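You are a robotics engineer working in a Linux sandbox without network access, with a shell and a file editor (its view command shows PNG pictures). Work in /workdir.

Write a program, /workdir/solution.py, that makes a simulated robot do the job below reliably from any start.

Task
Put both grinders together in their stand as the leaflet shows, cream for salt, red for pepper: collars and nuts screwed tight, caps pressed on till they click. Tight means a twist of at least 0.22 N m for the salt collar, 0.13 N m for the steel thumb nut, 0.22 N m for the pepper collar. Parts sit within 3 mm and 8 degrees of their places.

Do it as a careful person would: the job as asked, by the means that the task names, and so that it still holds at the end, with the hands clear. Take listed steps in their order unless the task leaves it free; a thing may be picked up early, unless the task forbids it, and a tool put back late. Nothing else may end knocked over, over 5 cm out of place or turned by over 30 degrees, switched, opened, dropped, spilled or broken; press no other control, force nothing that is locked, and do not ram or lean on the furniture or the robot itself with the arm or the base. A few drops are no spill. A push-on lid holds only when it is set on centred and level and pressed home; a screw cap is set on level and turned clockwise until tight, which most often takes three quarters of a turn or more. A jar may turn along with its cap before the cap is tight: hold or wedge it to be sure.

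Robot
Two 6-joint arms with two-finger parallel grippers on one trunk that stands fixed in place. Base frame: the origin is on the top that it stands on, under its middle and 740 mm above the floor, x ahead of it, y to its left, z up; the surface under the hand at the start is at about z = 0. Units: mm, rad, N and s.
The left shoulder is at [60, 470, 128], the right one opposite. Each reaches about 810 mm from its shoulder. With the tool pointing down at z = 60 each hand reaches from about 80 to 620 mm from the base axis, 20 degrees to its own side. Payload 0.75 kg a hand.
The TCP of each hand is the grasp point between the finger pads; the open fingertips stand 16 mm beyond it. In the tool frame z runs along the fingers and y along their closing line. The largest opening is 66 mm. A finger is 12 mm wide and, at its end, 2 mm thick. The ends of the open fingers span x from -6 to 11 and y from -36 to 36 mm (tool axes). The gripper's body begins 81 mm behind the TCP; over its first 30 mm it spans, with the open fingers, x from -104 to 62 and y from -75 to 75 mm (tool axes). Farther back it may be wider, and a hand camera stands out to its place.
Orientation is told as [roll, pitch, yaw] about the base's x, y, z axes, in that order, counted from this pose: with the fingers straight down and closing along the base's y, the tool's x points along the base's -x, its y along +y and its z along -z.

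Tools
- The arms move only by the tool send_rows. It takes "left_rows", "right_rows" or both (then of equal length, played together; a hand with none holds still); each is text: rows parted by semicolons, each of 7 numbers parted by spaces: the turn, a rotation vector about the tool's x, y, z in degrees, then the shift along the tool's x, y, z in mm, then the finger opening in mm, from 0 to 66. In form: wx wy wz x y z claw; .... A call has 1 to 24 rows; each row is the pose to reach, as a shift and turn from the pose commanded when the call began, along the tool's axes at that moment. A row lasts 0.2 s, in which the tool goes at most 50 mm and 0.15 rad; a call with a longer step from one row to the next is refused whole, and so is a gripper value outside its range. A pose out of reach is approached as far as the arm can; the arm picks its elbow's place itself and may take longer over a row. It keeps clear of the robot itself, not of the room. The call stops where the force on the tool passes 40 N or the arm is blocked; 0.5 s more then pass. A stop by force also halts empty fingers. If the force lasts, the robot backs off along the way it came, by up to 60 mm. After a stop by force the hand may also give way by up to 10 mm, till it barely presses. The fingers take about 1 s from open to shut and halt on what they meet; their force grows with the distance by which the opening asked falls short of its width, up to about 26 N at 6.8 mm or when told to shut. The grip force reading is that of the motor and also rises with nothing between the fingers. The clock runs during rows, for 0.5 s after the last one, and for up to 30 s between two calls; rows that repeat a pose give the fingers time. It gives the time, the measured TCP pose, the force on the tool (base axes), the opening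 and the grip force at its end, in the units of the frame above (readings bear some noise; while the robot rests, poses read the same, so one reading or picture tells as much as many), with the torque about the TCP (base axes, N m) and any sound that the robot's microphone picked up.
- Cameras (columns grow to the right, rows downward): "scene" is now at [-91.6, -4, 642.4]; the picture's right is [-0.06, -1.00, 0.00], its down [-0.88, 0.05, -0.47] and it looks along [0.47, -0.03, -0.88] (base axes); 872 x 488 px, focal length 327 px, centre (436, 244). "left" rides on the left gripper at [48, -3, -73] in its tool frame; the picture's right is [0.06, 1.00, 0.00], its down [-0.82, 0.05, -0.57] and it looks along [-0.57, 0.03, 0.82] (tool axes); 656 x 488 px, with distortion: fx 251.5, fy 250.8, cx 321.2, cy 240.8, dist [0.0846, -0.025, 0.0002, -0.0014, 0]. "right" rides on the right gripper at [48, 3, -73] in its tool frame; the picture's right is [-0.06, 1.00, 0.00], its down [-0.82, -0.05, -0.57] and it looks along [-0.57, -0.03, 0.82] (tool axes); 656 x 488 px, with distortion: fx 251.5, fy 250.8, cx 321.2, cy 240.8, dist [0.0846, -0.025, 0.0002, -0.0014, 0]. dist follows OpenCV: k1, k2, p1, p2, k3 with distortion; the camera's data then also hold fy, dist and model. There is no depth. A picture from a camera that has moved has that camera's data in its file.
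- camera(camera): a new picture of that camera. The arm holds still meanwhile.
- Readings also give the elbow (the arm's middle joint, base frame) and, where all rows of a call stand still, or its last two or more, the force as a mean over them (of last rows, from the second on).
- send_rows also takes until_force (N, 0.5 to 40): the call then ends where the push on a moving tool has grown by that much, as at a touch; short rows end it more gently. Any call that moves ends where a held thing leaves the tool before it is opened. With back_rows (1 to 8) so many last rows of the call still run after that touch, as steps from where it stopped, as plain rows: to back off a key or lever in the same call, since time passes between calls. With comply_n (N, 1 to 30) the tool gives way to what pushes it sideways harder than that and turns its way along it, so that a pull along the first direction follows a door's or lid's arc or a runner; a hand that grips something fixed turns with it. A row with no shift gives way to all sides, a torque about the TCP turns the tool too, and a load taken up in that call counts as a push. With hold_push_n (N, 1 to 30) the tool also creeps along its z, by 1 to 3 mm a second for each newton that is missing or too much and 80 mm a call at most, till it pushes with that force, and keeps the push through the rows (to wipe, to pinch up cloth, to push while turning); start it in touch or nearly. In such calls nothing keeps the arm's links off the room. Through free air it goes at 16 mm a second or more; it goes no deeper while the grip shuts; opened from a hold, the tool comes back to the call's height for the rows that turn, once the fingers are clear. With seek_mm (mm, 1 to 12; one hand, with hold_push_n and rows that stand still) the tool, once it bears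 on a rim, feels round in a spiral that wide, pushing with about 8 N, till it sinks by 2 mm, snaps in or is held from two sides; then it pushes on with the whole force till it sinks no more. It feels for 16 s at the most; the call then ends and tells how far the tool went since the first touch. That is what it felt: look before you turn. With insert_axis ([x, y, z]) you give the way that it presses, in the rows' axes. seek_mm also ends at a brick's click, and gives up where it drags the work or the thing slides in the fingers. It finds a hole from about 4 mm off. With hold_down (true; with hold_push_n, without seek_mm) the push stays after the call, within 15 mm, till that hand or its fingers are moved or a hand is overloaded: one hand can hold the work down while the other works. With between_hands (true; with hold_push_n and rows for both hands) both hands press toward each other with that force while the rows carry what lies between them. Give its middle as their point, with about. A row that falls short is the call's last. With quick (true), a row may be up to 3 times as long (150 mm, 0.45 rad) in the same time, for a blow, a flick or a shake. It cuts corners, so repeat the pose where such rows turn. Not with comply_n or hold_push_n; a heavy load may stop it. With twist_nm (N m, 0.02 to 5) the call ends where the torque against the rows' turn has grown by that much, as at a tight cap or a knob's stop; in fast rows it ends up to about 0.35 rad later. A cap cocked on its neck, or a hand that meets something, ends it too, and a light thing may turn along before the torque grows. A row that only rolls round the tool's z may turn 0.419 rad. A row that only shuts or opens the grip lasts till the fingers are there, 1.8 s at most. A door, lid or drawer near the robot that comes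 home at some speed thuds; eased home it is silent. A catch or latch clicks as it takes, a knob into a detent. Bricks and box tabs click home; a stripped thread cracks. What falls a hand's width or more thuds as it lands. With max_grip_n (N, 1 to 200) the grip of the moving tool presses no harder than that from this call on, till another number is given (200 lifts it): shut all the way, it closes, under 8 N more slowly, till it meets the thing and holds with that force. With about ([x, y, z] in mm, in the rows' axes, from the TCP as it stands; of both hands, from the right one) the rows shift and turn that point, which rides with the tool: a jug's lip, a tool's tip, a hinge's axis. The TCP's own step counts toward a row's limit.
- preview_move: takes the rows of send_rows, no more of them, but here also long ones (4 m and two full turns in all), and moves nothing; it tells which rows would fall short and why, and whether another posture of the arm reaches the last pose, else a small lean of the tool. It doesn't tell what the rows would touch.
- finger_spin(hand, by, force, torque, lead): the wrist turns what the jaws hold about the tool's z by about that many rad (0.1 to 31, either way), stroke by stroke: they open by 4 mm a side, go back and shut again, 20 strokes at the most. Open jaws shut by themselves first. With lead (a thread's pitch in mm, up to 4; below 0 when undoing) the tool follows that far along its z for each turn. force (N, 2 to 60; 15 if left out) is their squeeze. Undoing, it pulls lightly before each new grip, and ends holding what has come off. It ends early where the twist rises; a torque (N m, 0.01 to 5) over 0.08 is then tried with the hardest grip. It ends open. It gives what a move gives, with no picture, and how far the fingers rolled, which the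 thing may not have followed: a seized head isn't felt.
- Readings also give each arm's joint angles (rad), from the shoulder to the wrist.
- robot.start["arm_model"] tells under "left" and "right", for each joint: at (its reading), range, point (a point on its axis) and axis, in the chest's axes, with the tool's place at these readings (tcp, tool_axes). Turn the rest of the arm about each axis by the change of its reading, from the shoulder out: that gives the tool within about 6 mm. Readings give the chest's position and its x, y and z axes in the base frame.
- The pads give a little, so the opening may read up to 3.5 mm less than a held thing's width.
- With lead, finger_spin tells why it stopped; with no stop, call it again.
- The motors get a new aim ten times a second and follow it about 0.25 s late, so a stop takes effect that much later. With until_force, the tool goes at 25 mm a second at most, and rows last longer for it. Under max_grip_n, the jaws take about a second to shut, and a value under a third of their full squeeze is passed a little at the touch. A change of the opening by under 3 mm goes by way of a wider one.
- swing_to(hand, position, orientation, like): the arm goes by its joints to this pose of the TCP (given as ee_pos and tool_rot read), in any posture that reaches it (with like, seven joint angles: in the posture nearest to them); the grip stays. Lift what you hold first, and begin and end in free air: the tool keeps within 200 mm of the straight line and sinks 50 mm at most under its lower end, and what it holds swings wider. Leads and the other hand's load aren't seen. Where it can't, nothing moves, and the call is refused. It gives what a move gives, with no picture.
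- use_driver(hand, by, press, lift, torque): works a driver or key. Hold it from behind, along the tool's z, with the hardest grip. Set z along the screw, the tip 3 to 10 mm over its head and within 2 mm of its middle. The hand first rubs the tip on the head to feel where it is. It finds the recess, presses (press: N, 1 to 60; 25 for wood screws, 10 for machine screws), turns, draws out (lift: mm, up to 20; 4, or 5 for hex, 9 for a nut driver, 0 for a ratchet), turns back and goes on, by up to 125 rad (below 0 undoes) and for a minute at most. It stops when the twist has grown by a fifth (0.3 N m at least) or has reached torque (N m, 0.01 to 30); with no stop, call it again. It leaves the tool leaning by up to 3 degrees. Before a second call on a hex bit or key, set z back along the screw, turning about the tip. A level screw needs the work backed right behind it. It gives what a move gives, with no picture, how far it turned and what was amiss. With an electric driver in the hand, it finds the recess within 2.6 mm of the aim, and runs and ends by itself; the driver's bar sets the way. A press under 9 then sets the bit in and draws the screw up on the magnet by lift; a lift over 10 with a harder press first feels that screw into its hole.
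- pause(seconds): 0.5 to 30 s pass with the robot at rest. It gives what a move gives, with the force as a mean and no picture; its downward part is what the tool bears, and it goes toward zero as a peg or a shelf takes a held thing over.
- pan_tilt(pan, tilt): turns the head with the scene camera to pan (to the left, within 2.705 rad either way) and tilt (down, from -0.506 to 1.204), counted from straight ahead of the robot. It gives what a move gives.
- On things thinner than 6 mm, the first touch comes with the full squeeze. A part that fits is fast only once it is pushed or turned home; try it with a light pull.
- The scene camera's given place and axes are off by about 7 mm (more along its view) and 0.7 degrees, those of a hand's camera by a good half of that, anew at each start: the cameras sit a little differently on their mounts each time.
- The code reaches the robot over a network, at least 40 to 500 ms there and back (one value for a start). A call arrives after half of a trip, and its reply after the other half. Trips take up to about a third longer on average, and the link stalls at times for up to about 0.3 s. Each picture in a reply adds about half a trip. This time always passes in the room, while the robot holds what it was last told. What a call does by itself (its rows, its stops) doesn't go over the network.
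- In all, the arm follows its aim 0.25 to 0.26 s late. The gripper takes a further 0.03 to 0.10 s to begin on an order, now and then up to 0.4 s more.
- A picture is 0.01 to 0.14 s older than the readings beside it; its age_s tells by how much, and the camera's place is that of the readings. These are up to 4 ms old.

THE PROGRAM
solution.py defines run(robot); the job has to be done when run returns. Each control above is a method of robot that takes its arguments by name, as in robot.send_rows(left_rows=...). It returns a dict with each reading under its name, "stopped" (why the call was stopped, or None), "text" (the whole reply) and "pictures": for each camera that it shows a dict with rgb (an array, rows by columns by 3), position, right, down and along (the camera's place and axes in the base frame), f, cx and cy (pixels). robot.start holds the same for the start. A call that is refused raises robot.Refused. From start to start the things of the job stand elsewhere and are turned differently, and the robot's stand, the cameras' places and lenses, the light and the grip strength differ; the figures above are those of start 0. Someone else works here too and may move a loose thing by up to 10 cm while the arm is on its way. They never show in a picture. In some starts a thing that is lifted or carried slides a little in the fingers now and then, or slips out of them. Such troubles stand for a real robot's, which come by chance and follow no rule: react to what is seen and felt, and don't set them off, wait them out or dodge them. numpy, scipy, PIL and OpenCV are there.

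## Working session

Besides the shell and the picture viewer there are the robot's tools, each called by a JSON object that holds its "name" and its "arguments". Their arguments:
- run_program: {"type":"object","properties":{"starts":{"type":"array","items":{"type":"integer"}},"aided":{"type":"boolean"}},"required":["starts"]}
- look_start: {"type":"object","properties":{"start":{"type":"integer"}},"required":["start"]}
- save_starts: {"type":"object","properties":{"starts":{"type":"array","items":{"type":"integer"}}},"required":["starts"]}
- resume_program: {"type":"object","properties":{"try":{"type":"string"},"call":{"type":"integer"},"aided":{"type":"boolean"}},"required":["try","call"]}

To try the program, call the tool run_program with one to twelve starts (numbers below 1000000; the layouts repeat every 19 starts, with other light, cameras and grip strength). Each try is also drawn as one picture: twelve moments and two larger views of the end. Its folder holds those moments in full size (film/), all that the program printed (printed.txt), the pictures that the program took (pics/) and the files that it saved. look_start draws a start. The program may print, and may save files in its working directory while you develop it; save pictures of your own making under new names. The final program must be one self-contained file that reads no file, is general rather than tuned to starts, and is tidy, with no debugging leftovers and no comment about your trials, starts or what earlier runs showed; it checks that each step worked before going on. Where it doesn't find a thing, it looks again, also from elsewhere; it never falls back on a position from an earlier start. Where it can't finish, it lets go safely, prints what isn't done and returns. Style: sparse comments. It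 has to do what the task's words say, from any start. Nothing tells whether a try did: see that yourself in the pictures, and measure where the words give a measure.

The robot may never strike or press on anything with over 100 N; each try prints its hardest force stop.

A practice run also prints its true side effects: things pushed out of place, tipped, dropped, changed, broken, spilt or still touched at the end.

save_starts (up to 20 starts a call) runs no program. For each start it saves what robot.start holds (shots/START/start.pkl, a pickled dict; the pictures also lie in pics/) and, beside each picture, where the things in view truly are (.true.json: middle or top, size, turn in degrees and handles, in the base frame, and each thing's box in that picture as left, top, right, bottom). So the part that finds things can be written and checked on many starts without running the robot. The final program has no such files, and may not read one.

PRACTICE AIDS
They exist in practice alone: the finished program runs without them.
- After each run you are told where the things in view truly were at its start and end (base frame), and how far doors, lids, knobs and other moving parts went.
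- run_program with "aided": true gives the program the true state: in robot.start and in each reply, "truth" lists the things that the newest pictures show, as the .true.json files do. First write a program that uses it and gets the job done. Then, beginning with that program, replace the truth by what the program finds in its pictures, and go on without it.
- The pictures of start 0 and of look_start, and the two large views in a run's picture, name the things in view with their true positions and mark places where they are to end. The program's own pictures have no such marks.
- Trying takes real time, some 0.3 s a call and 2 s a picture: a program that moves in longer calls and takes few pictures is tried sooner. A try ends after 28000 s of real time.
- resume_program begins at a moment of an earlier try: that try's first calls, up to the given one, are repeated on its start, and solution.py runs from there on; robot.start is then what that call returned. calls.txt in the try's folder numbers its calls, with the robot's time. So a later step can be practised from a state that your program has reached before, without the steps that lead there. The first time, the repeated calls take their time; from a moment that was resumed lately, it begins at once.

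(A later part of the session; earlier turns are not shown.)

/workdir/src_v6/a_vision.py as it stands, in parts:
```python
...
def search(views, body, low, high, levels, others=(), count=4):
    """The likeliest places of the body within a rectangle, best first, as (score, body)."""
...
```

```bash
cd /workdir; cat -n src/c_job.py | sed -n 1,400p
```

```text
     1	
     2	
     3	ORDER = ['jar', 'seal', 'collar', 'spring', 'ring', 'cone', 'head', 'washer', 'nut', 'cap']
     4	TRAY, RIBS, PLATE, WELLS_APART = 4., 11., 12., 104.
     5	# Height of the fingertips over a held part's foot, and the opening that then reads.
     6	HOLD = dict(jar=44, seal=-2, collar=2.5, spring=2, ring=7, cone=6, head=14, washer=-1.3, nut=2, cap=6)
     7	WIDTH = dict(jar=51, seal=46.4, collar=49.5, spring=10.5, ring=28.3, cone=15.2, head=49.3, washer=16, nut=19.6, cap=39.3)
     8	# Where a part sits between the fingers, along the tool's x; screwed ones sit on the wrist's axis.
     9	PAD = dict(collar=-.7, nut=-.7, seal=3, washer=3)
    10	# Rings that hide their guide seem this much farther along the tool's x than they are.
    11	AIM = dict(seal=.5, collar=.9)
    12	# Heights over the jar's foot at which a part's foot meets its guide, is past it, rests when set on, and belongs.
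    13	ENTRY = dict(jar=16, seal=77, collar=78, spring=125, ring=87, cone=125, head=125, washer=125, nut=126, cap=121)
    14	PAST = dict(jar=5, seal=66.5, collar=76.2, spring=90, ring=84.6, cone=98, head=85, washer=121, nut=125.3, cap=120)
    15	SEAT = dict(jar=0, seal=62, collar=66, spring=82.5, ring=82.5, cone=92.5, head=83, washer=114, nut=118, cap=114)
    16	REST = dict(SEAT, seal=63, collar=72.5, washer=119, nut=123.8, cap=117)
    17	# How far over its seat a part may be seen to sit.
    18	LEEWAY = dict(dict.fromkeys(ORDER, 2.4), spring=7, ring=3, cone=4.5, washer=3, cap=1.5)
    19	# The twist in N m at which a screwed part counts as tight.
    20	TIGHTEN = dict(collar=.22, nut=.13)
    21	STROKES = dict(collar=14, nut=28)
    22	PUSH = 30
    23	SWEEP = 1.45
    24	SHOULDER, WRIST = (1,), (3, 4)
    25	PROBES = (0, 0, 0, .8, -.8, 1.4, 0, -1.4, 0, 2, 0, -2, .8, -.8)
    26	
    27	
    28	def proven(twists, needed):
    29	    """Whether the noisy twists of the last strokes show that the needed one was passed."""
    30	    return twists[-1] > needed + .07 or sum(twists[-2:]) / 2 > needed + .03
    31	
    32	
    33	class Grinder:
    34	    """One set of parts with the arm that builds it."""
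    35	
    36	    def __init__(self, name, colour, arm):
    37	        self.name, self.arm, self.well = name, arm, None
    38	        hues = dict(jar=name, seal='orange', collar=colour, head=colour, cap=colour)
    39	        self.blank = {kind: Body(kind, hues.get(kind, 'grey')) for kind in ORDER}
    40	        self.stack, self.loose, self.spots, self.shunned = [], {}, [], []
    41	        self.pending = None     # the part that is set on but not yet found to sit right
    42	        self.levels = []        # the pending part's heights as measured so far
    43	        self.hint = None        # where a missing part was last
    44	        self.posture = None     # the joint angles to return to while the hand lies level
    45	
    46	    def guides(self):
    47	        """The parts that the next one is centred on."""
    48	        kinds = ('collar', 'head') if len(self.stack) > 2 else ('jar',)
    49	        return [body for body in self.stack if body.kind in kinds] or [self.well]
    50	
    51	    def crown(self):
    52	        """What shows best of the grinder from above."""
    53	        return [self.well, *(body for body in self.stack if body.radius > 20)][-1]
    54	
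    55	    def parts(self):
    56	        return [body for body in (self.well, *self.stack, self.pending) if body is not None]
    57	
    58	    def point(self, height):
    59	        """On the grinder's axis, this far over the jar's foot."""
    60	        return np.r_[self.well.at[:2], PLATE + height]
    61	
    62	    def top(self):
    63	        return max(body.at[2] + body.height for body in self.parts()) - PLATE
    64	
    65	    def shift(self, shift):
    66	        for body in self.parts():
    67	            body.at[:2] += shift[:2]
    68	
    69	    def level(self):
    70	        """Height of the pending part's foot over the jar's."""
    71	        return self.pending.at[2] - PLATE
    72	
    73	    def threaded(self):
    74	        """Whether the pending part has been seen to go down its thread."""
    75	        kind = self.pending.kind
    76	        return kind in TIGHTEN and sum(level < REST[kind] - 1.2 for level in self.levels) > 1
    77	
    78	    def foot(self):
    79	        """The held part's foot, counted from the jar's."""
    80	        return apply(self.arm.T, self.arm.held.at) - self.point(0)
    81	
    82	    def field(self):
    83	        """Corners of this arm's half of the table."""
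    84	        return ((0, 20), (350, 440)) if self.arm.side > 0 else ((0, -440), (350, -20))
    85	
    86	
    87	class Job:
    88	    def __init__(self, robot):
    89	        self.robot = robot
    90	        self.grinders = [Grinder('salt', 'cream', Arm(robot, 'left')), Grinder('pepper', 'red', Arm(robot, 'right'))]
    91	
    92	    def bodies(self, *but):
    93	        return [body for g in self.grinders for body in (*g.parts(), *g.loose.values()) if body not in but]
    94	
    95	    def other(self, g):
    96	        return next(each for each in self.grinders if each is not g)
    97	
    98	    def plate(self):
    99	        """The stand's plate, whose lettering can pass for small parts."""
   100	        return [Body('plate', 'wood', g.well.at) for g in self.grinders]
   101	
   102	    # Finding things
   103	
   104	    def survey(self):
   105	        """Finds the cameras' mounts, the arms' errors, the stand and the parts."""
   106	        for g in self.grinders:
   107	            arm = g.arm
   108	            for x, y in ((200, 250), (140, 280), (240, 300)):
   109	                arm.swing(upright((x, y * arm.side, 220)))
   110	                arm.mount, found = find_mount(arm.look(), arm.given_mount, arm.width)
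   111	                note('mount', gap(arm.mount, arm.given_mount), found)  # D
   112	                if found > .6:
   113	                    break
   114	            else:
   115	                raise Failed(f'the {arm.name} camera does not show its fingers')
   116	        picture = self.robot.start['pictures']['scene']
   117	        for attempt in range(4):
   118	            if self.overview(View(picture)) and self.tour():
   119	                return
   120	            for g in self.grinders:
   121	                g.arm.go(upright((310, (280 + 20 * attempt) * g.arm.side, 250)))
   122	            picture = self.robot.camera(camera='scene')['pictures']['scene']
   123	        raise Failed('the stand and the parts cannot be made out')
   124	
   125	    def overview(self, scene):
   126	        """Rough places of the wells and the large parts."""
   127	        wells = self.pair([search([scene], Body('well', 'wood'), (50, -200), (350, 200), [0])] * 2, .25)
   128	        for g, well in zip(self.grinders, wells):
   129	            g.well, g.loose = well.copy(well.at * [1, 1, 0]), {}
   130	            large = [g.blank[kind] for kind in ('collar', 'head', 'seal', 'cap', 'ring')]
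   131	            for _, body in identify([scene], large, *g.field(), [TRAY], wells):
   132	                if body:
   133	                    g.loose[body.kind] = body.copy([*body.at[:2], RIBS if body.kind == 'seal' else TRAY])
   134	        return wells and all(len(g.loose) > 2 for g in self.grinders)
   135	
   136	    @staticmethod
   137	    def pair(found, least):
   138	        """The best two finds that stand as the stand's wells do, left one first."""
   139	        pairs = [(s + t, [a, b]) for s, a in found[0] for t, b in found[1]
   140	                 if min(s, t) > least and abs(norm((a.at - b.at)[:2]) - WELLS_APART) < 9 and a.at[1] > b.at[1]]
   141	        return max(pairs, key=lambda item: item[0], default=(0, []))[1]
   142	
   143	    def tour(self):
   144	        """Looks at trays and stand from many postures; tells whether the pictures agree."""
   145	        views = []
   146	        for g in self.grinders:
   147	            arm, side = g.arm, g.arm.side
   148	            tray, stand = np.mean([body.at for body in g.loose.values()], 0) * [1, 1, 0], g.well.at
   149	            for at, yaw in ((tray + [40, 10 * side, 170], 0), (tray + [-80, 0, 140], 0), (tray + [-60, -10 * side, 150], -1.3),
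   150	                            (tray + [-85, -60 * side, 120], 0), (stand + [0, -40 * side, 150], -1.2),
   151	                            (stand + [20, -20 * side, 110], -.3), (stand + [10, 0, 190], .3), (tray + [10, -20 * side, 140], .7)):
   152	                arm.go(upright(at, yaw * side))
   153	                views.append(arm.look())
   154	            arm.go(upright(tray + [0, 30 * side, 170]))
   155	        for g in self.grinders:
   156	            g.arm.error[:] = 0
   157	        for view in views:
   158	            view.T = view.arm.true(view.q) @ view.arm.mount
   159	        sightings = calibrate([g.arm for g in self.grinders], views, self.bodies())
   160	        for view in views: snap(view, self.bodies(), 'survey')  # D
   161	        for g in self.grinders:
   162	            marks = [mark for arm, mark, miss in sightings if arm is g.arm and miss < 6]
   163	            note('calibration', len(marks), marks.count(g.well), np.array(sorted(m for a, _, m in sightings if a is g.arm))[::-4], np.degrees(g.arm.error[:6]))  # D
   164	            if len(marks) < 12 or marks.count(g.well) < 3:
   165	                return False
   166	        for g in self.grinders:
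   167	            mine = [view for view in views if view.arm is g.arm and abs(view.eye[1]) > 130]
   168	            g.loose = {body.kind: body for body in self.confirmed(mine, g.loose.values())}
   169	            rest = [g.blank[kind] for kind in ORDER if kind not in g.loose]
   170	            for score, body in identify(mine, rest, *g.field(), [TRAY, RIBS], self.bodies() + self.plate()):
   171	                if body:
   172	                    g.loose[body.kind] = self.settled(body, TRAY)
   173	                    note(body.kind, body.at, score)  # D
   174	            g.spots = [body.at.copy() for body in g.loose.values() if body.radius > 12 and body.kind != 'seal']
   175	        return True
   176	
   177	    def confirmed(self, views, bodies):
   178	        """Those of the bodies that the views show in their places."""
   179	        scores = [sight(views, body, 2, others=self.bodies(body))[1] for body in bodies]
   180	        note('confirmed', [(body.kind, round(float(score), 2)) for body, score in zip(bodies, scores)])  # D
   181	        return [body for body, score in zip(bodies, scores) if score > .42]
   182	
   183	    @staticmethod
   184	    def settled(body, lowest=0):
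   185	        """The body standing upright on the nearest level that can bear it."""
   186	        z = max(body.at[2], lowest)
   187	        return body.copy([*body.at[:2], RIBS if z > 7.5 and HOLD[body.kind] < 0 else TRAY if z > 1.2 else 0], Z)
   188	
   189	    def views_of(self, arm, places, level):
   190	        """Pictures from above these places, or from as near as the arm gets."""
   191	        views, home = [], arm.home(level)
   192	        for x, y in places:
   193	            wish = np.array([np.clip(x, 90, 300), np.clip(y * arm.side, -40, 380) * arm.side, level])
   194	            goals = (upright(wish + share * (home - wish)) for share in (0, .2, .4, .7))
   195	            self.travel(arm, next((goal for goal in goals if arm.reaches(goal)), upright(home)))
   196	            views.append(arm.look())
   197	        return views
   198	
   199	    def candidates(self, g, kind):
   200	        """Yields places where the part may stand: as last seen, round about there, then anywhere on this side."""
   201	        arm, blank = g.arm, g.blank[kind]
   202	        if kind in g.loose:
   203	            yield g.loose[kind]
   204	            g.hint = g.loose.pop(kind).at[:2]
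   205	        areas = [(*g.field(), grid([110, 240], np.array([110, 220, 330]) * arm.side), [])]
   206	        if g.hint is not None:
   207	            places = g.hint + np.array([[50, 45], [-40, 45], [-40, -45], [50, -45]])
   208	            areas.insert(0, (g.hint - 125, g.hint + 125, places, self.plate()))
   209	        for low, high, places, barred in areas:
   210	            views = self.views_of(arm, places, 150 if blank.radius < 12 else 190)
   211	            others = self.confirmed(views, list(g.loose.values())) + self.bodies(*g.loose.values())
   212	            levels = dict(seal=[TRAY, RIBS, 20, 29, 38], washer=[TRAY, RIBS]).get(kind, [TRAY])
   213	            found = search(views, blank, low, high, levels, others + barred)
   214	            note('find', kind, [(round(float(s), 2), b.at) for s, b in found])  # D
   215	            for view in views: snap(view, [b for _, b in found], 'find_' + kind)  # D
   216	            for score, body in found[:3]:
   217	                if score > (.22 if kind in ('jar', 'seal') else .3):
   218	                    if kind == 'seal':
   219	                        body, score = askew(views, body, others)
   220	                        note('askew', body.at, body.axis, score)  # D
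   221	                    yield body if body.axis[2] < .996 or kind == 'seal' and body.at[2] > 14 else self.settled(body)
   222	
   223	    def find_stand(self, g):
   224	        """Searches for the stand, with what is in it, round its last place; returns how far it has moved."""
   225	        idle = self.other(g)
   226	        middle = np.mean([each.well.at[:2] for each in self.grinders], 0)
   227	        crowns, views, found = [each.crown() for each in self.grinders], [], []
   228	        self.park(g)
   229	        for shifts in ([(-30, 50), (60, 30)], [(-70, -10), (20, -20), (110, -10)]):
   230	            if not found:
   231	                views += self.views_of(idle.arm, middle + np.array(shifts) * [1, idle.arm.side], 140 + max(crown.at[2] for crown in crowns))
   232	                found = self.pair([search(views, crown, crown.at[:2] - 125, crown.at[:2] + 125, [crown.at[2]]) for crown in crowns], .3)
   233	                note('find stand', [b.at for b in found], 'was', [b.at for b in crowns])  # D
   234	                for view in views: snap(view, found, 'find_stand')  # D
   235	        shifts = [seen.at - crown.at for crown, seen in zip(crowns, found)]
   236	        for each, shift in zip(self.grinders, shifts):
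   237	            each.shift(shift)
   238	        self.park(idle)
   239	        if not found:
   240	            raise Failed('the stand cannot be found')
   241	        return max(norm(shift[:2]) for shift in shifts)
   242	
   243	    # Moving
   244	
   245	    def travel(self, arm, goal):
   246	        """Goes to the goal over whatever stands on the way."""
   247	        if arm.adrift:
   248	            arm.relax()
   249	        a, b = arm.T[:3, 3], goal[:3, 3]
   250	        room = 22 + (TIP if arm.held is None else max(TIP, arm.held.at[2]))
   251	        low = level = room + max([15.] + [body.at[2] + body.height for g in self.grinders if g.arm is arm for body in g.loose.values()])
   252	        for body in self.bodies():
   253	            share = np.clip((body.at - a)[:2] @ (b - a)[:2] / max((b - a)[:2] @ (b - a)[:2], 1), 0, 1)
   254	            if norm((a + share * (b - a) - body.at)[:2]) < body.radius + 70:
   255	                level = max(level, room + body.at[2] + body.height)
   256	
   257	        def climb(T):
   258	            """The way up to the level; close to the shoulder it leads by the tray's middle."""
   259	            if T[2, 3] > level - 5:
   260	                return []
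   261	            top = shifted(T, Z * (level - T[2, 3]))
   262	            return [top] if arm.tucked(top) else [shifted(T, Z * max(low - T[2, 3], 0)), pose(arm.home(level), T[:3, :3])]
   263	
   264	        arm.go(*climb(arm.T), *climb(goal)[::-1], goal)
   265	
   266	    def park(self, g):
   267	        self.travel(g.arm, upright(g.arm.home(150)))
   268	
   269	    @staticmethod
   270	    def aim(arm, foot, yaw=0.):
   271	        """Tool pose that holds the part upright with its foot here."""
   272	        R = turn(Z * yaw) @ DOWN
   273	        R = onto(R @ arm.held.axis, Z) @ R
   274	        return pose(foot - R @ arm.held.at, R)
   275	
   276	    def lower(self, arm, base, heights, yaw=0., push=6, free=None):
   277	        """Takes the held part down through these heights over the base; tells whether something bears it."""
   278	        for height in heights:
   279	            arm.go(self.aim(arm, base + Z * height, yaw), free=free)
   280	            foot = apply(arm.T, arm.held.at) - base
   281	            note('   foot', foot, 'for', height, 'F', arm.force[2])  # D
   282	            if arm.force[2] > push and foot[2] > height or foot[2] > height + 6:
   283	                return True
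   284	        return False
   285	
   286	    # Picking up
   287	
   288	    def clearance(self, T, opening, part=None):
   289	        """Least gap between the hand at this pose and the things round the part, or the leaflet behind them."""
   290	        corners = FINGER[[1, 2, 7, 0, 1]] + Y * (opening / 2 + 2)
   291	        points = np.concatenate([np.linspace(a, b, 10) for a, b in zip(corners, corners[1:])])
   292	        points = apply(T, np.r_[points, points * [1, -1, 1], PALM])
   293	        gaps = [np.maximum(norm((points - body.at)[:, :2], axis=1) - outer, points[:, 2] - body.at[2] - top).min()
   294	                for body in self.bodies(part) + self.plate() for _, outer, _, top in body.tubes]
   295	        return min(*gaps, (350 + .25 * points[:, 2] - points[:, 0]).min())
   296	
   297	    @staticmethod
   298	    def hold(part, yaw):
   299	        """Height for the fingertips over the part's foot; they pass under it only beside its ribs."""
   300	        if HOLD[part.kind] > 0:
   301	            return HOLD[part.kind]
   302	        if part.at[2] != RIBS:
   303	            return -.3
   304	        beside = abs(yaw) < .45 or part.kind == 'seal' and (abs(yaw) < .6 or abs(np.cos(yaw)) < .1)
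   305	        return HOLD[part.kind] if beside else .6
   306	
   307	    def grasp(self, part, R):
   308	        """Tool pose that has the part between the fingertips."""
   309	        slant = R[:, 0] @ part.axis
   310	        height = self.hold(part, yaw_of(R)) + 3 + 5 * norm(np.cross(R[:, 2], part.axis))
   311	        return pose(part.point(height) - R @ [PAD.get(part.kind, 1.5) + 9 * max(slant, 0), 0, TIP - 3], R)
   312	
   313	    def plan(self, g, part, opening):
   314	        """The tool's turn for the best grasp within reach, if there is one; near the shoulder the tool has to lean."""
   315	        arm, options = g.arm, []
   316	        bearing = arm.bearing(part.at)
   317	        slanted = grid(bearing + arm.side * np.array([.12, .3]), [.2, .4, .55, .7])
   318	        for yaw, lean in np.r_[grid(np.radians(np.arange(-105, 106, 15)), [0]), slanted]:
   319	            R = onto(Z, part.axis) @ turn(Z * yaw) @ DOWN @ turn(Y * lean)
   320	            cost = abs(yaw + .1 * arm.side) + 10 * (lean + abs(R[2, 1])) + .5 * (self.hold(part, yaw) - HOLD[part.kind])
   321	            cost += max(8 - self.clearance(self.grasp(part, R), opening, part), 0)
   322	            cost += sum(3 * np.exp(-norm(turn_of(R.T @ bad) / .3) ** 2) for bad in g.shunned)
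   323	            options.append((cost, len(options), R))
   324	        for margin in (4, 1):
   325	            for _, _, R in sorted(options):
   326	                T = self.grasp(part, R)
   327	                if arm.reaches(shifted(T, Z * 25 - 45 * R[:, 2]), shifted(T, -margin * turn(Z * bearing) @ [1, 0, .7])):
   328	                    return R
   329	
   330	    def pick(self, g, kind):
   331	        """Ends with the part held squarely, by way of the tray where only a slanted grasp reaches it."""
   332	        for _ in range(3):
   333	            self.seize(g, kind)
   334	            if np.arccos(-g.arm.held.axis[2]) < (.1 if kind in TIGHTEN else .4):
   335	                return
   336	            self.set_down(g)
   337	        raise Failed(f'the {kind} cannot be held squarely')
   338	
   339	    def approach(self, g, kind, opening):
   340	        """Ends with the open hand over the part; returns the part as seen from there and the tool's turn."""
   341	        arm = g.arm
   342	        for part in self.candidates(g, kind):
   343	            R = self.plan(g, part, opening)
   344	            if R is None:
   345	                continue
   346	            arm.opening = 66
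   347	            # The spring's outline is true only along its axis.
   348	            aside = -40 * R[:, 0] * (kind == 'spring')
   349	            self.travel(arm, shifted(self.grasp(part, R), aside + R[:, 2] / R[2, 2] * (part.height - HOLD[kind] + 28)))
   350	            view = arm.look()
   351	            seen, score, _ = sight([view], part, 14, .5, self.bodies(part))
   352	            note('pick', g.name, kind, part.at, seen.at - part.at, score, 'yaw', yaw_of(R), 'lean', np.arccos(-R[2, 2]))  # D
   353	            snap(view, [seen], 'over_' + kind)  # D
   354	            if score > (.33 if kind in ('jar', 'spring') else .42):
   355	                g.loose[kind] = seen.copy([*seen.at[:2], part.at[2]])
   356	                return g.loose[kind], R
   357	        raise Failed(f'the {kind} cannot be found within reach')
   358	
   359	    def seize(self, g, kind):
   360	        arm, opening = g.arm, min(2 * g.blank[kind].radius + 13, 66)
   361	        part, R = self.approach(g, kind, opening)
   362	        goal = self.grasp(part, R)
   363	        arm.opening = opening
   364	        g.shunned.append(R)
   365	        arm.go(*[shifted(goal, -30 * R[:, 2])] * (kind == 'spring'), shifted(goal, -7 * R[:, 2]))
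   366	        arm.go(goal)
   367	        if gap(arm.T, goal)[2] > 1.2:
   368	            arm.go(goal)
   369	        if norm(gap(goal, arm.T)[:2]) > 1.2:
   370	            arm.go(shifted(goal, Z * gap(arm.T, goal)[2]), free=WRIST)
   371	        miss = gap(arm.T, goal)[:3]  # D
   372	        arm.grip(0)
   373	        if not WIDTH[kind] - 1.5 < arm.width < 1.045 * WIDTH[kind] + 1:
   374	            note('bad grip', arm.width, miss)  # D
   375	            snap(arm.look(), [part], 'bad_' + kind)  # D
   376	            arm.grip(opening)
   377	            arm.back_off(35)
   378	            raise Failed(f'the {kind} was not gripped well')
   379	        seen, score = part, 0
   380	        view = arm.look()
   381	        if kind != 'spring':
   382	            seen, score, _ = sight([view], part, 4, .5, self.bodies(part))
   383	        arm.take(seen if score > .4 else part)
   384	        arm.held.at[1] *= .5 * (score > .4)
   385	        note('gripped', arm.width, 'miss', miss, 'seen', seen.at - part.at, 'in hand', arm.held.at, score)  # D
   386	        snap(view, [arm.held.carried(arm.T)], 'grip_' + kind)  # D
   387	        del g.loose[kind], g.shunned[-1]
   388	        if -R[2, 2] < .99:
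   389	            arm.back_off(40)
   390	
   391	    def set_down(self, g):
   392	        """Stands the held part on a free place of its tray."""
   393	        arm = g.arm
   394	
   395	        def room(spot):
   396	            return min(norm((body.at - spot)[:2]) - body.radius for body in self.bodies())
   397	
   398	        def cramped(place):
   399	            return max(12 - self.clearance(self.aim(arm, *place), arm.width + 8), 0) + max(arm.held.radius + 12 - room(place[0]), 0)
   400	
```

```bash
cd /workdir; cat -n src/c_job.py | sed -n 400,803p
```

```text
   400	
   401	        places = [(spot, yaw) for spot in sorted(g.spots, key=room, reverse=True) for yaw in (yaw_of(arm.T), 0, -.8, .8)]
   402	        for spot, yaw in sorted(places, key=cramped):
   403	            if cramped((spot, yaw)) < 10 and arm.reaches(self.aim(arm, spot + Z * 60, yaw), self.aim(arm, spot, yaw)):
   404	                break
   405	        else:
   406	            raise Failed(f'there is no room to put the {arm.held.kind} down')
   407	        height = max(apply(arm.T, arm.held.at)[2] - spot[2], 8)
   408	        self.travel(arm, self.aim(arm, spot + Z * height, yaw))
   409	        if any(arm.go(self.aim(arm, spot + Z * 8, yaw), until_force=16) for _ in range(2)):
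   410	            self.lower(arm, spot, np.arange(2, -14, -3), yaw, 3.5)
   411	        part = arm.held.carried(arm.T)
   412	        note('set down', part.at, spot, 'yaw', yaw, cramped((spot, yaw)))  # D
   413	        g.loose[part.kind] = part.copy([*part.at[:2], TRAY], Z)
   414	        self.release(arm)
   415	
   416	    @staticmethod
   417	    def release(arm):
   418	        """Lets go and draws the fingers off the part."""
   419	        arm.loosen(4 if arm.width < 18 else 7)
   420	        arm.back_off(14)
   421	
   422	    # Putting together
   423	
   424	    @staticmethod
   425	    def in_hand(arm, view):
   426	        """Notes how the held part has slid or tipped; of a small part only a clear slide can be told."""
   427	        T = arm.T
   428	        part, small = arm.held.carried(T), arm.held.radius < 12
   429	        slides = grid([0], [0], np.r_[0, -6:-2:.5, 2.5:6.5:.5]) if small else grid(span(4, 1), [0], span(10, 1))
   430	        cost = .02 * abs(slides[:, 0]) + (.02 if small else .008) * abs(slides[:, 2])
   431	        slides, options = slides @ T[:3, :3].T, []
   432	        for tilt in span(.48, .08) if part.kind == 'seal' else [0]:
   433	            tipped = part.copy(axis=turn(T[:3, 1] * tilt) @ part.axis)
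   434	            scores = match([view], [tipped], slides) - cost - .2 * abs(tilt)
   435	            options.append((scores.max(), tipped.copy(part.at + slides[scores.argmax()])))
   436	        part = max(options, key=lambda option: option[0])[1]
   437	        (part,), score, _ = fit([view], [part], (.6, .6, .01 if small else .5), 1e-4 if small else .02)
   438	        arm.held = part.carried(inverse(T))
   439	        _S['held'] = score  # D
   440	
   441	    def inspect(self, g, reach):
   442	        """Measures the held part and the grinder in one picture; returns how well the grinder shows."""
   443	        arm, guides, view = g.arm, g.guides(), g.arm.look()
   444	        if arm.held.kind != 'spring':
   445	            self.in_hand(arm, view)
   446	        shift, found = locate(view, guides, reach, 0, [arm.held.carried(arm.T)] + self.bodies(*guides))
   447	        tag = 'far' if reach > 5 else 'near'  # D
   448	        note('inspect', tag, arm.width, 'in hand', arm.held.at, arm.held.axis, _S.get('held', 0), 'target', shift, found)  # D
   449	        snap(view, [arm.held.carried(arm.T), *[b.copy(b.at + shift) for b in guides]], tag + '_' + arm.held.kind, self.bodies(*guides))  # D
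   450	        if found > .35:
   451	            g.shift(shift)
   452	        return found
   453	
   454	    def hangs(self, g):
   455	        """Whether the grinder has come up with the held part, which is then on its thread."""
   456	        arm, guides, view = g.arm, g.guides(), g.arm.look()
   457	        shift, found = locate(view, guides, 3, 12, [arm.held.carried(arm.T)] + self.bodies(*guides))
   458	        note('hangs', shift, found, g.foot(), arm.force)  # D
   459	        snap(view, [arm.held.carried(arm.T), *[b.copy(b.at + shift) for b in guides]], 'hangs_' + arm.held.kind, self.bodies(*guides))  # D
   460	        return found > .35 and shift[2] > 5
   461	
   462	    def hover(self, g):
   463	        """Carries the held part to where the grinder is seen to stand."""
   464	        arm = g.arm
   465	        aside = np.array([20, 55 * arm.side, 0]) * (arm.held.radius > 12)
   466	        for _ in range(3):
   467	            self.travel(arm, self.aim(arm, g.point(max(other.top() for other in self.grinders) + 20) + aside))
   468	            if self.inspect(g, 13) > .35:
   469	                return arm.go(*[self.aim(arm, g.point(height)) for height in (g.top() + 19, ENTRY[arm.held.kind] + 13)])
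   470	            self.find_stand(g)
   471	        raise Failed('the grinder is not where it seemed')
   472	
   473	    def insert(self, g, kind):
   474	        """Brings the held part down onto its seat, lifting and aiming anew wherever it catches."""
   475	        arm, entry, caught, doubted, highest = g.arm, ENTRY[kind], False, False, 0
   476	        self.hover(g)
   477	        for probe in PROBES:
   478	            # The shoulder alone lowers the part, which keeps the other joints from slipping sideways.
   479	            swing = arm.jacobian(arm.q, g.point(entry))[:3, 1]
   480	
   481	            def target(level):
   482	                return g.point(entry) + (probe + AIM.get(kind, 0)) * arm.T[:3, 0] + swing / swing[2] * (level - entry)
   483	
   484	            # A collar is only eased, since the jar may already hang on it.
   485	            if caught and kind != 'collar':
   486	                caught = False
   487	                arm.go(self.aim(arm, target(entry + 13)))
   488	                if kind == 'nut' and self.hangs(g):
   489	                    self.lower(arm, g.point(0), np.arange(entry, entry - 14, -3))
   490	                    break
   491	            arm.go(self.aim(arm, target(entry + 6)))
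   492	            tilt = arm.held.axis[0]
   493	            if self.inspect(g, 3) < (.2 if kind == 'jar' else .27) and not doubted:
   494	                doubted = True
   495	                self.hover(g)
   496	                continue
   497	            if kind == 'seal' and abs(tilt - arm.held.axis[0]) > .035:
   498	                # The side that caught has been tipped up.
   499	                probe = .8 * np.sign(tilt - arm.held.axis[0])
   500	            for _ in range(3):
   501	                goal = target(g.foot()[2])
   502	                note('   off', apply(arm.T, arm.held.at) - goal, g.foot()[2], 'probe', probe)  # D
   503	                if norm(apply(arm.T, arm.held.at) - goal) < .7:
   504	                    break
   505	                arm.go(self.aim(arm, goal), free=WRIST)
   506	            if not self.lower(arm, g.point(0), (entry - 3, entry - 7), free=SHOULDER):
   507	                if g.foot()[2] > REST[kind] + 9:
   508	                    arm.go(self.aim(arm, g.point(REST[kind] + 5)), until_force=14)
   509	                if g.foot()[2] < REST[kind] + 10 and (kind != 'washer' or g.foot()[2] > REST[kind]):
   510	                    depth = 4 if kind == 'washer' else 12
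   511	                    self.lower(arm, g.point(0), np.arange(min(g.foot()[2] - 3, REST[kind]), REST[kind] - depth, -3))
   512	            note('peck', kind, g.foot(), 'rest', REST[kind])  # D
   513	            if g.foot()[2] + min(arm.held.at[2] - TIP, 0) * (kind == 'seal') < PAST[kind]:
   514	                break
   515	            # The nut's thread begins so little under the shaft's tip that a catch on the tip is the better gauge.
   516	            if kind == 'nut' and arm.T[2, 3] < highest - 1.8 and g.foot()[2] < PAST[kind] + 3:
   517	                break
   518	            entry, caught, highest = min(g.foot()[2], ENTRY[kind]), True, max(highest, arm.T[2, 3])
   519	        else:
   520	            raise Failed(f'the {kind} does not go on')
   521	        g.pending, g.levels = g.blank[kind].copy(g.point(REST[kind])), []
   522	        if kind == 'cap' and not arm.clicked:
   523	            arm.bear(15, 3)
   524	        if kind == 'washer':
   525	            # The fingers cannot open inside the head's rim, so the washer slides down the last of the shaft.
   526	            for _ in range(3):
   527	                low = g.crown().point(g.crown().height)[2] + 2.3 - apply(arm.T, Z * TIP)[2]
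   528	                note('   tips', apply(arm.T, Z * TIP)[2] - PLATE)  # D
   529	                if low < 1:
   530	                    break
   531	                arm.go(shifted(arm.T, Z * low), free=SHOULDER)
   532	
   533	    def measure(self, g, view, depth):
   534	        """Looks for the pending part within this depth of its level and notes that; tells whether it shows."""
   535	        part, guides = g.pending, g.guides()
   536	        others = self.bodies(*guides, part)
   537	        shifts = grid(span(5.6, .8), span(5.6, .8), span(depth, .8))
   538	        scores = match([view], [part], shifts, others + guides) + match([view], guides, shifts * [1, 1, 0], others + [part])
   539	        best = shifts[np.argmax(scores - .002 * norm(shifts, axis=1))]
   540	        seen, found, _ = fit([view], [part.copy(part.at + Z * best[2]), *guides], (3, 3, .3), others=others, start=best * [1, 1, 0])
   541	        if found > .33:
   542	            g.shift(seen[0].at - part.at)
   543	        (seen,), score, _ = fit([view], seen[:1], (.4, .4, 3), .04, others=others + guides)
   544	        note('measure', g.name, part.kind, seen.at - g.point(0), seen.axis, score, 'group', found, best, 'seat', SEAT[part.kind])  # D
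   545	        snap(view, [seen], 'measure_' + part.kind, g.stack)  # D
   546	        faint = part.kind in ('jar', 'spring')
   547	        if score < (.36 if faint else .4 if part.kind in TIGHTEN else .45) or seen.at[2] - PLATE < SEAT[part.kind] - (4 if faint else 2.2):
   548	            return False
   549	        part.at[2] = seen.at[2]
   550	        g.levels.append(g.level())
   551	        return True
   552	
   553	    def screw(self, g, kind):
   554	        """Turns the part down its thread stroke by stroke, then tightens it; the push keeps the jar from turning."""
   555	        arm, stiff, last, low, wedge, twists = g.arm, False, False, 0, 0, []
   556	        for stroke in range(STROKES[kind]):
   557	            if stroke or arm.held is None:
   558	                arm.loosen(7 if kind == 'nut' else 11)
   559	                arm.roll(yaw_of(arm.T) - SWEEP, .41)
   560	                self.measure(g, arm.look(), 4)
   561	                if stroke > 7 and not g.threaded():
   562	                    g.loose[kind], g.pending = g.pending, None
   563	                    self.release(arm)
   564	                    raise Failed(f'the {kind} does not take its thread')
   565	                low += g.level() < SEAT[kind] + .5
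   566	                last = not last and (stiff and g.level() < SEAT[kind] + 2.5 or low > 2 * (kind == 'nut'))
   567	                if last and kind == 'nut':
   568	                    return self.tighten(g)
   569	                if not self.regrip(arm, g.pending.copy(g.point(max(g.level(), SEAT[kind]))), turn(Z * SWEEP) @ DOWN, cup=last):
   570	                    last = False
   571	                    continue
   572	            start = yaw_of(arm.T)
   573	            if last:
   574	                arm.bear(PUSH, 7, wedge)
   575	                note('tighten at', arm.force)  # D
   576	                twists.append(arm.wind(.6, .025, TIGHTEN[kind]))
   577	                note('tighten', start - yaw_of(arm.T), g.foot(), 'F', arm.force, 'T', arm.torque * 100, arm.width, np.array(twists) * 100)  # D
   578	                if proven(twists, TIGHTEN[kind]):
   579	                    return
   580	                # If the jar has turned along, a push aside wedges it in its well.
   581	                wedge = -4 if wedge > 0 else 4
   582	            else:
   583	                near = g.level() < SEAT[kind] + 2.5
   584	                arm.bear(11 if near and kind == 'collar' else 8, 2)
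   585	                stiff = arm.roll(start + SWEEP, .13 if near else .25, twist_nm=.08)
   586	                note('turn', start - yaw_of(arm.T), g.foot(), 'F', arm.force, 'T', arm.torque * 100, arm.width, stiff)  # D
   587	        raise Failed(f'the {kind} does not get tight')
   588	
   589	    def regrip(self, arm, part, R, cup=False):
   590	        """Grips the screwed part again; held by its cup, the collar has the fingertips on its shoulder."""
   591	        goal = shifted(self.grasp(part, R), Z * (22.5 if cup else 1.5 if part.kind == 'collar' else 1))
   592	        if not cup and arm.width < WIDTH[part.kind] + 4:
   593	            arm.grip(WIDTH[part.kind] + 9)
   594	        for _ in range(4):
   595	            if norm(gap(goal, arm.T)[:3]) > 1:
   596	                arm.go(goal)
   597	        if cup:
   598	            arm.grip(45.5)
   599	            arm.go(shifted(goal, -Z * 11))
   600	            note('cup', apply(arm.T, Z * TIP) - part.at, arm.force)  # D
   601	        arm.grip(0)
   602	        arm.take(part)
   603	        note('regrip', arm.width, arm.held.at)  # D
   604	        return abs(arm.width - (40 if cup else WIDTH[part.kind])) < 2.5
   605	
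   606	    def steady(self, g):
   607	        """Grips the collar from the side, so that the grinder cannot turn."""
   608	        arm, bodies = g.arm, [body.copy() for body in g.stack if body.radius > 25]
   609	        R = turn(Z * arm.bearing(g.well.at)) @ DOWN @ turn(-Y * 1.48)
   610	        collar = g.point(SEAT['collar'] + 9)
   611	
   612	        def before(distance, rise=0):
   613	            return pose(collar + Z * rise - R @ [3, 0, 8 + distance], R)
   614	
   615	        arm.opening = 66
   616	        self.park(g)
   617	        g.posture = arm.q.copy()
   618	        arm.swing(before(100, 80), near=np.r_[arm.q[:3], 0, -1, 0])
   619	        for distance, reach in ((90, 15), (35, 8)):
   620	            arm.go(before(distance, distance / 4))
   621	            view = arm.look()
   622	            shift, found = locate(view, bodies, reach, .6 * reach)
   623	            bodies = [body.copy(body.at + shift) for body in bodies]
   624	            collar += shift
   625	            note('steady', shift, found, arm.q)  # D
   626	            snap(view, bodies, 'side')  # D
   627	            if found < .25:
   628	                raise Failed('the grinder does not show from the side')
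   629	        for _ in range(2):
   630	            arm.go(before(0))
   631	        arm.grip(0)
   632	        note('steadied', arm.width, arm.force, gap(arm.T, before(0))[:3])  # D
   633	        if not 47 < arm.width < 54:
   634	            raise Failed('the collar was not gripped well')
   635	
   636	    def tighten(self, g):
   637	        """Tightens the nut with the idle hand, leaning it to reach, while the grinder's own hand steadies it."""
   638	        self.release(g.arm)
   639	        self.steady(g)
   640	        checkpoint(self, g.name + 'steady')  # D
   641	        arm = self.other(g).arm
   642	        lean = np.arcsin(np.clip((norm((g.well.at - arm.shoulder)[:2]) - 530) / 150, 0, .7))
   643	        R = turn(Z * arm.bearing(g.well.at)) @ DOWN @ turn(-Y * lean) @ turn(-Z * .3)
   644	        bodies, twists = [g.pending.copy(g.point(SEAT['nut'])), *g.guides()], [0]
   645	        arm.opening = WIDTH['nut'] + 14
   646	        self.travel(arm, shifted(self.grasp(bodies[0], R), Z * 25))
   647	        for stroke in range(12):
   648	            view = arm.look()
   649	            shift, found = locate(view, bodies, 4 if stroke else 9, 3 if stroke else 6)
   650	            note('over nut', shift, found, 'lean', lean, arm.q)  # D
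   651	            snap(view, [b.copy(b.at + shift) for b in bodies], 'lean')  # D
   652	            if found > .3:
   653	                bodies = [body.copy(body.at + shift) for body in bodies]
   654	            elif not stroke:
   655	                raise Failed('the nut does not show')
   656	            # In the middle of the pads the nut is not squeezed out when they slip.
   657	            if self.regrip(arm, bodies[0].copy(bodies[0].at - 2.5 * R[:, 0]), R):
   658	                arm.held = None
   659	                twists.append(arm.wind(.65, .03, TIGHTEN['nut']))
   660	            note('tighten', turn_of(R.T @ arm.T[:3, :3])[2], 'F', arm.force, 'T', arm.twist * 100, arm.width, np.array(twists) * 100)  # D
   661	            arm.loosen(max(WIDTH['nut'] - arm.width, 0) + 7)
   662	            if proven(twists, TIGHTEN['nut']):
   663	                return self.unhand(g)
   664	            arm.roll(turn_of(arm.T[:3, :3].T @ R)[2], .41)
   665	        raise Failed('the nut does not get tight')
   666	
   667	    def unhand(self, g):
   668	        """Takes both hands off a steadied grinder."""
   669	        arm, idle = g.arm, self.other(g)
   670	        self.release(idle.arm)
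   671	        idle.arm.opening = 66
   672	        self.park(idle)
   673	        arm.loosen(20)
   674	        back = shifted(arm.T, -45 * arm.T[:3, 2])
   675	        arm.go(back, shifted(back, -45 * arm.T[:3, 2] + Z * 70))
   676	        arm.swing(upright(arm.home(170)), near=g.posture)
   677	        g.posture = None
   678	
   679	    def press(self, g):
   680	        """Presses the cap home with the closed fingertips."""
   681	        arm, top = g.arm, REST['cap'] + g.pending.height
   682	
   683	        def above(height):
   684	            return upright(g.point(top + height + TIP) + X * 3)
   685	
   686	        arm.go(shifted(arm.T, Z * max(above(14)[2, 3] - arm.T[2, 3], 0)), above(14))
   687	        self.measure(g, arm.look(), 6)
   688	        arm.grip(0)
   689	        arm.go(above(4))
   690	        arm.go(above(-3))
   691	        for push in (12, 20, 26, 31):
   692	            arm.bear(push, 2)
   693	            note('press', push, apply(arm.T, Z * TIP) - g.point(0), arm.force, arm.clicked)  # D
   694	            if arm.clicked:
   695	                break
   696	        arm.relax()
   697	
   698	    def judge(self, g):
   699	        """Looks from above what has become of the pending part; tells whether it sits in its place."""
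   700	        arm, part, kind, levels = g.arm, g.pending, g.pending.kind, []
   701	        height = max(g.top(), REST[kind] + part.height) + 30
   702	        lift = shifted(arm.T, Z * max(PLATE + height - arm.T[2, 3], 0))
   703	        arm.opening = 66
   704	        for yaw, more in ((np.clip(yaw_of(lift), -1, 1), 0), (-.7 * arm.side, 10), (.5 * arm.side, 20)):
   705	            arm.go(*[lift] * (not more), upright(g.point(height + more), yaw))
   706	            part.at[2], view = PLATE + SEAT[kind] + 3, arm.look()
   707	            if self.measure(g, view, 6 if not more else 10):
   708	                levels.append(g.level())
   709	                if g.level() - SEAT[kind] < LEEWAY[kind]:
   710	                    return True
   711	        if levels:
   712	            part.at[2] = PLATE + np.median(levels)
   713	            if not g.threaded() and (kind not in ('collar', 'nut', 'cap') or g.level() > PAST[kind] + 1.5):
   714	                g.loose[kind], g.pending = part, None
   715	        elif kind == 'seal' and (cocked := askew([view], part.copy(g.point(72))))[1] > .5:
   716	            g.loose[kind], g.pending = cocked[0], None
   717	        elif self.find_stand(g) > 4:
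   718	            return self.judge(g)
   719	        elif not g.threaded():
   720	            g.hint, g.pending = g.well.at[:2].copy(), None
   721	        return False
   722	
   723	    def recover(self, g, kind):
   724	        """Frees the hand after a mishap and finds out whether the part is on the grinder."""
   725	        arm = g.arm
   726	        if g.posture is not None:
   727	            self.unhand(g)
   728	        if arm.lost:
   729	            at, arm.held, arm.opening = apply(arm.T, arm.held.at), None, arm.span + 4
   730	            g.hint = at[:2]
   731	            if g.pending is None and norm((at - g.well.at)[:2]) < 15:
   732	                g.pending, g.levels = g.blank[kind].copy(g.point(REST[kind])), []
   733	        if g.pending is not None:
   734	            self.release(arm)
   735	            self.judge(g)
   736	        elif arm.held is not None:
   737	            self.set_down(g)
   738	
   739	    def mount(self, g, kind):
   740	        """Does one step of the leaflet for one grinder."""
   741	        g.shunned, g.hint, tight = [], None, kind not in TIGHTEN
   742	        for attempt in range(6):
   743	            try:
   744	                if attempt:
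   745	                    self.recover(g, kind)
   746	                if g.pending is None:
   747	                    tight, g.arm.clicked = kind not in TIGHTEN, False
   748	                    self.pick(g, kind)
   749	                    self.insert(g, kind)
   750	                    if kind in ('collar', 'nut', 'cap'): checkpoint(self, g.name + kind + 'down')  # D
   751	                if not tight:
   752	                    self.screw(g, kind)
   753	                    tight = True
   754	                if g.arm.held is not None:
   755	                    self.release(g.arm)
   756	                if kind == 'cap' and not g.arm.clicked:
   757	                    self.press(g)
   758	                if not self.judge(g):
   759	                    tight, g.arm.clicked = kind not in TIGHTEN, False
   760	                    raise Failed(f'the {kind} does not sit in its place')
   761	                break
   762	            except Failed as why:
   763	                note('MISHAP', why)  # D
   764	                trouble = why
   765	        else:
   766	            raise trouble
   767	        g.stack.append(g.pending.copy(g.point(SEAT[kind])))
   768	        g.pending = None
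   769	        self.park(g)
   770	
   771	    def withdraw(self):
   772	        """Puts down what is still held and takes the hands away."""
   773	        for g in self.grinders:
   774	            for attempt in range(3):
   775	                try:
   776	                    if g.posture is not None:
   777	                        self.unhand(g)
   778	                    elif g.arm.lost:
   779	                        g.arm.held = None
   780	                    elif g.pending is not None or attempt > 1:
   781	                        self.release(g.arm)
   782	                    elif g.arm.held is not None:
   783	                        self.set_down(g)
   784	                    g.arm.opening = 66
   785	                    self.park(g)
   786	                    break
   787	                except Failed as why:
   788	                    print(f'While drawing back: {why}.')
   789	
   790	
   791	def run(robot):
   792	    job = Job(robot)
   793	    try:
   794	        job.survey()
   795	        for kind in ORDER:
   796	            for g in job.grinders:
   797	                job.mount(g, kind)
   798	    except Failed as why:
   799	        print(f'Stopped: {why}.')
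   800	        job.withdraw()
   801	    for g in job.grinders:
   802	        missing = ORDER[len(g.stack):]
   803	        print(f'The {g.name} grinder ' + (f'still lacks: {", ".join(missing)}.' if missing else 'is assembled.'))
```

```bash
cd /workdir; cat dev/pk3.py; python3 - <<'E'
import glob,re
for f in sorted(glob.glob('runs/02[0-4]_*/notes.txt')):
    L=[l for l in open(f) if not re.search(r'preview|  go|  bear',l)]
    out=[];cur=None
    for l in L:
        if 'pick' in l and ' jar ' in l: cur=l.split()[2]; out.append('|'+cur)
        elif 'pick' in l: cur=None
        if cur and 'inspect' in l:
            m=re.search(r'inspect (\w+).*target \[(.*?)\] (\S+)',l); v=[float(x) for x in m.group(2).split()]
            out.append(f'{m.group(1)[0]}({v[0]:.1f},{v[1]:.1f}){m.group(3)[1:]}')
        if cur and 'peck' in l:
            m=re.search(r'\[(.*?)\]',l); v=[float(x) for x in m.group(1).split()]
            out.append(f'P[{v[0]:.1f},{v[1]:.1f},{v[2]:.0f}]')
    print(f.split('/')[1],' '.join(out)[:420])
E
```

```text
import re,glob,sys,os
import numpy as np
np.set_printoptions(precision=2,suppress=True,linewidth=200)
V=lambda s:np.array(s.replace('ax','').split(),float)
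D={}
pats=sys.argv[1:] or ['017','020','022']
for d in sorted(sum([glob.glob(f'runs/{p}_start*') for p in pats],[])):
    if not os.path.exists(d+'/notes.txt'): continue
    P=[]
    for l in open(d+'/notes.txt'):
        m=re.match(r'(\d+) pick (\w+) (\w+)',l)
        if m: kind=m.group(3); who=m.group(2); P=[]
        m=re.search(r' foot \[(.*?)\] for (\S+) F (\S+)',l)
        if m and first is None: first=V(m[1])
        if ' off ' in l or 'pick' in l: first=None
        m=re.search(r'peck \w+ \[(.*?)\]',l)
        if m: P.append((first,V(m.group(1))))
        m=re.search(r'measure \w+ \w+ \[(.*?)\]',l)
        if m and P:
            e=D.setdefault(kind,dict(ok=[],bad=[],n=[],end=[]))
            e['ok'].append(P[-1][0][:2]); e['end'].append(P[-1][1]); e['bad']+=[p[0][:2] for p in P[:-1]]; e['n'].append(len(P)); P=[]
for k,e in D.items():
    ok,bad,end=np.array(e['ok']),np.array(e['bad']).reshape(-1,2),np.array(e['end'])
    print(k,np.bincount(e['n'])[1:],'ok',ok.mean(0),ok.std(0),'end',end.mean(0),end.std(0),'bad',len(bad),*([bad.mean(0),bad.std(0)] if len(bad) else []))
    for a,b in ((-9,-1.2),(-1.2,-.6),(-.6,0),(0,.6),(.6,1.2),(1.2,9)):
        print('    x',a,b,((ok[:,0]>a)&(ok[:,0]<=b)).sum(),((bad[:,0]>a)&(bad[:,0]<=b)).sum(),end=';')
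    print()
020_start13 |salt f(0.4,0.2).64 n(-0.6,-0.5).40 P[0.6,-0.2,-1] |pepper f(-0.1,-0.5).51 n(-0.4,-0.0).37 P[-0.0,0.3,0]
020_start14 |salt f(0.0,-0.2).57 n(1.5,-0.3).33 P[0.5,-0.2,-0] |pepper f(0.1,-0.7).63 n(1.4,0.9).44 P[0.7,0.7,1]
020_start15 |salt |salt
020_start16 |salt f(0.1,0.1).64 n(-0.9,-0.3).40 P[0.1,-0.2,-1] |pepper f(-0.5,0.3).44 n(-0.6,-0.0).36 P[0.7,0.9,-0]
020_start18 |salt f(-0.1,0.1).56 n(2.4,-0.5).37 P[-1.7,-0.2,16] n(2.6,-2.2).31 P[0.3,0.3,-0] |pepper |pepper f(1.1,-1.1).50 n(2.1,0.8).35 P[-0.8,1.3,0]
020_start19 |salt f(0.1,-0.1).73 n(-1.3,0.8).44 P[-0.0,-0.2,-0] |pepper f(-0.5,0.3).52 n(2.0,0.6).46 P[-1.6,0.3,0]
020_start20 |salt f(0.2,0.3).59 n(0.4,-0.2).46 P[-0.1,-0.6,-0] |pepper f(0.6,-1.4).50 n(-0.2,-0.5).41 P[0.3,0.5,0]
020_start21 |salt f(-0.2,0.1).63 n(0.2,0.6).37 P[-0.1,-0.4,-0] |pepper f(0.2,-0.3).56 n(0.2,0.3).46 P[0.2,0.0,-0]
020_start22 |salt f(0.2,-0.1).65 n(1.3,1.1).44 P[-0.8,-0.5,-0] |pepper f(0.5,0.9).49 n(1.3,0.7).38 P[0.1,0.4,-0]
020_start23 |salt f(0.2,0.0).60 n(2.2,-0.1).41 P[-1.5,-1.1,15] n(2.3,2.0).33 P[1.3,-0.1,-1] |pepper |pepper f(1.6,0.6).55 n(1.8,0.9).41 P[-0.8,0.7,0]
020_start24 |salt f(0.1,0.2).62 n(-1.0,0.5).41 P[1.0,-0.6,-0] |pepper f(-0.2,0.9).67 n(1.2,0.6).42 P[-0.1,0.3,16] n(1.0,0.4).37 P[0.4,1.9,18] n(1.9,1.6).34 P[0.1,-0.1,0]
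020_start25 |salt f(0.2,-0.1).60 n(2.1,2.9).36 P[0.5,0.2,-0] |pepper f(1.1,1.8).49 n(0.9,0.8).45 P[-0.1,0.3,1]
021_start16 
022_start38 |pepper f(0.0,0.3).59 n(-0.2,-0.3).54 P[0.2,1.6,0]
022_start39 |pepper f(0.2,0.1).59 n(-0.8,-1.0).38 P[0.4,-0.1,1]
022_start40 |pepper |pepper f(0.5,-0.1).67 n(-0.1,0.2).57 P[0.6,1.4,0]
022_start43 |pepper f(0.3,-0.3).49 n(0.2,-0.4).39 P[0.3,0.4,0]
022_start44 |pepper f(0.3,0.3).62 n(-1.0,-0.6).41 P[0.2,0.6,0]
022_start45 |pepper f(0.1,0.0).57 n(-0.3,-0.4).53 P[-0.1,0.8,0]
022_start46 |pepper f(0.4,0.1).57 n(-0.2,0.1).51 P[0.2,0.3,0]
022_start47 |pepper f(0.2,0.1).58 n(-1.0,1.2).39 P[-0.1,-0.5,0]
022_start50 |pepper |pepper f(0.2,0.3).62 n(0.3,-0.2).58 P[0.2,0.8,-0]
022_start52 |pepper f(0.1,0.1).65 n(-0.8,-0.9).40 P[0.4,1.1,1]
022_start53 |pepper f(0.1,0.3).59 n(1.0,0.1).41 P[0.7,-0.0,0]
022_start55 |pepper f(0.1,0.0).66 n(-0.2,0.5).64 P[-1.4,-0.1,20] n(0.1,-0.2).60 P[-0.5,0.1,2]
024_start56 |salt f(0.1,0.2).45 n(0.5,1.8).36 P[-0.2,-0.3,-0] |pepper f(-0.4,2.0).61 n(0.4,0.1).50 P[0.4,1.7,0]
024_start58 |salt f(0.1,0.2).56 n(1.1,0.1).34 P[0.5,-1.5,0] |pepper f(-0.3,0.1).55 n(-0.9,-0.6).35 P[0.6,0.9,-0]
024_start59 |salt f(0.2,0.1).59 n(-1.0,0.9).36 P[1.0,-1.4,-0] |pepper f(-0.0,-0.2).60 n(0.1,0.1).46 P[-0.0,-0.3,-0]
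024_start60 |salt f(0.2,0.1).68 n(-0.3,-0.2).50 P[-0.6,-0.4,15] n(0.1,-0.4).55 P[0.2,-0.6,-0] |pepper f(0.6,-0.7).66 n(-0.1,-0.1).66 P[0.4,0.4,0]
024_start62 |salt f(-0.0,0.3).54 n(0.2,0.4).29 P[0.8,-0.8,-0] |pepper f(0.2,0.6).67 n(0.4,0.6).65 P[0.4,0.8,0]
024_start63 |salt f(0.1,0.3).67 n(0.0,-0.3).48 P[0.0,0.2,-1] |pepper f(0.2,-0.0).56 n(-0.9,0.1).37 P[0.3,1.4,0]
024_start65 |salt f(0.1,0.2).58 n(1.5,0.8).38 P[-0.4,-1.0,-1] |pepper f(0.3,0.1).47 n(0.2,1.0).43 P[0.2,0.5,-0]
024_start66 |salt f(-2.1,11.5).13 f(0.1,-0.2).65 n(1.1,-0.0).39 P[0.0,-0.2,-0] |pepper f(0.3,0.4).66 n(0.1,-0.1).50 P[0.6,0.1,0]
024_start69 |salt f(0.2,-0.2).68 n(-0.7,-1.1).38 P[0.8,-0.4,-0] |pepper f(0.1,-0.3).63 n(2.4,1.1).39 P[0.1,0.7,18] n(2.3,0.5).46 P[0.5,0.4,18] n(2.8,0.1).33 P[0.6,2.6,18] n(2.6,-0.4).29 P[0.8,2.0,18] n(2.3,1.3).41 P[0.2,1.0,18] n(3.1,0.6).40 P[1.6,-0.1,18] n(3.4,1.7).35 P[0.6,1.1,18] n(-0.0,1.4).36 P[-1.7,-0.2,18] n(3.8,1.6).33 P[1.7,0.2,18] n(1.8,1.0).35 P[-1.1,-0.1,18] n(2.9,0.9).33 P[0.6,0.9,18] n(3.5,0.8).35 P[-0.7,0.5,18] n
024_start71 |salt f(-0.1,0.1).56 n(2.7,-0.3).35 P[-0.8,-0.8,-0] |pepper f(0.6,0.0).54 n(-0.9,-0.4).40 P[0.3,0.0,1]
024_start72 |salt f(-0.1,0.3).58 n(-0.4,1.1).32 P[-0.1,-0.3,-0] |pepper f(0.0,0.1).43 n(-1.1,-0.5).30 P[0.7,0.5,0]
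024_start74 |salt f(-0.1,-0.0).68 n(-0.0,0.4).61 P[0.0,-0.3,-0] |pepper f(-0.0,0.8).60 n(0.0,-0.0).56 P[0.4,0.5,0]
```

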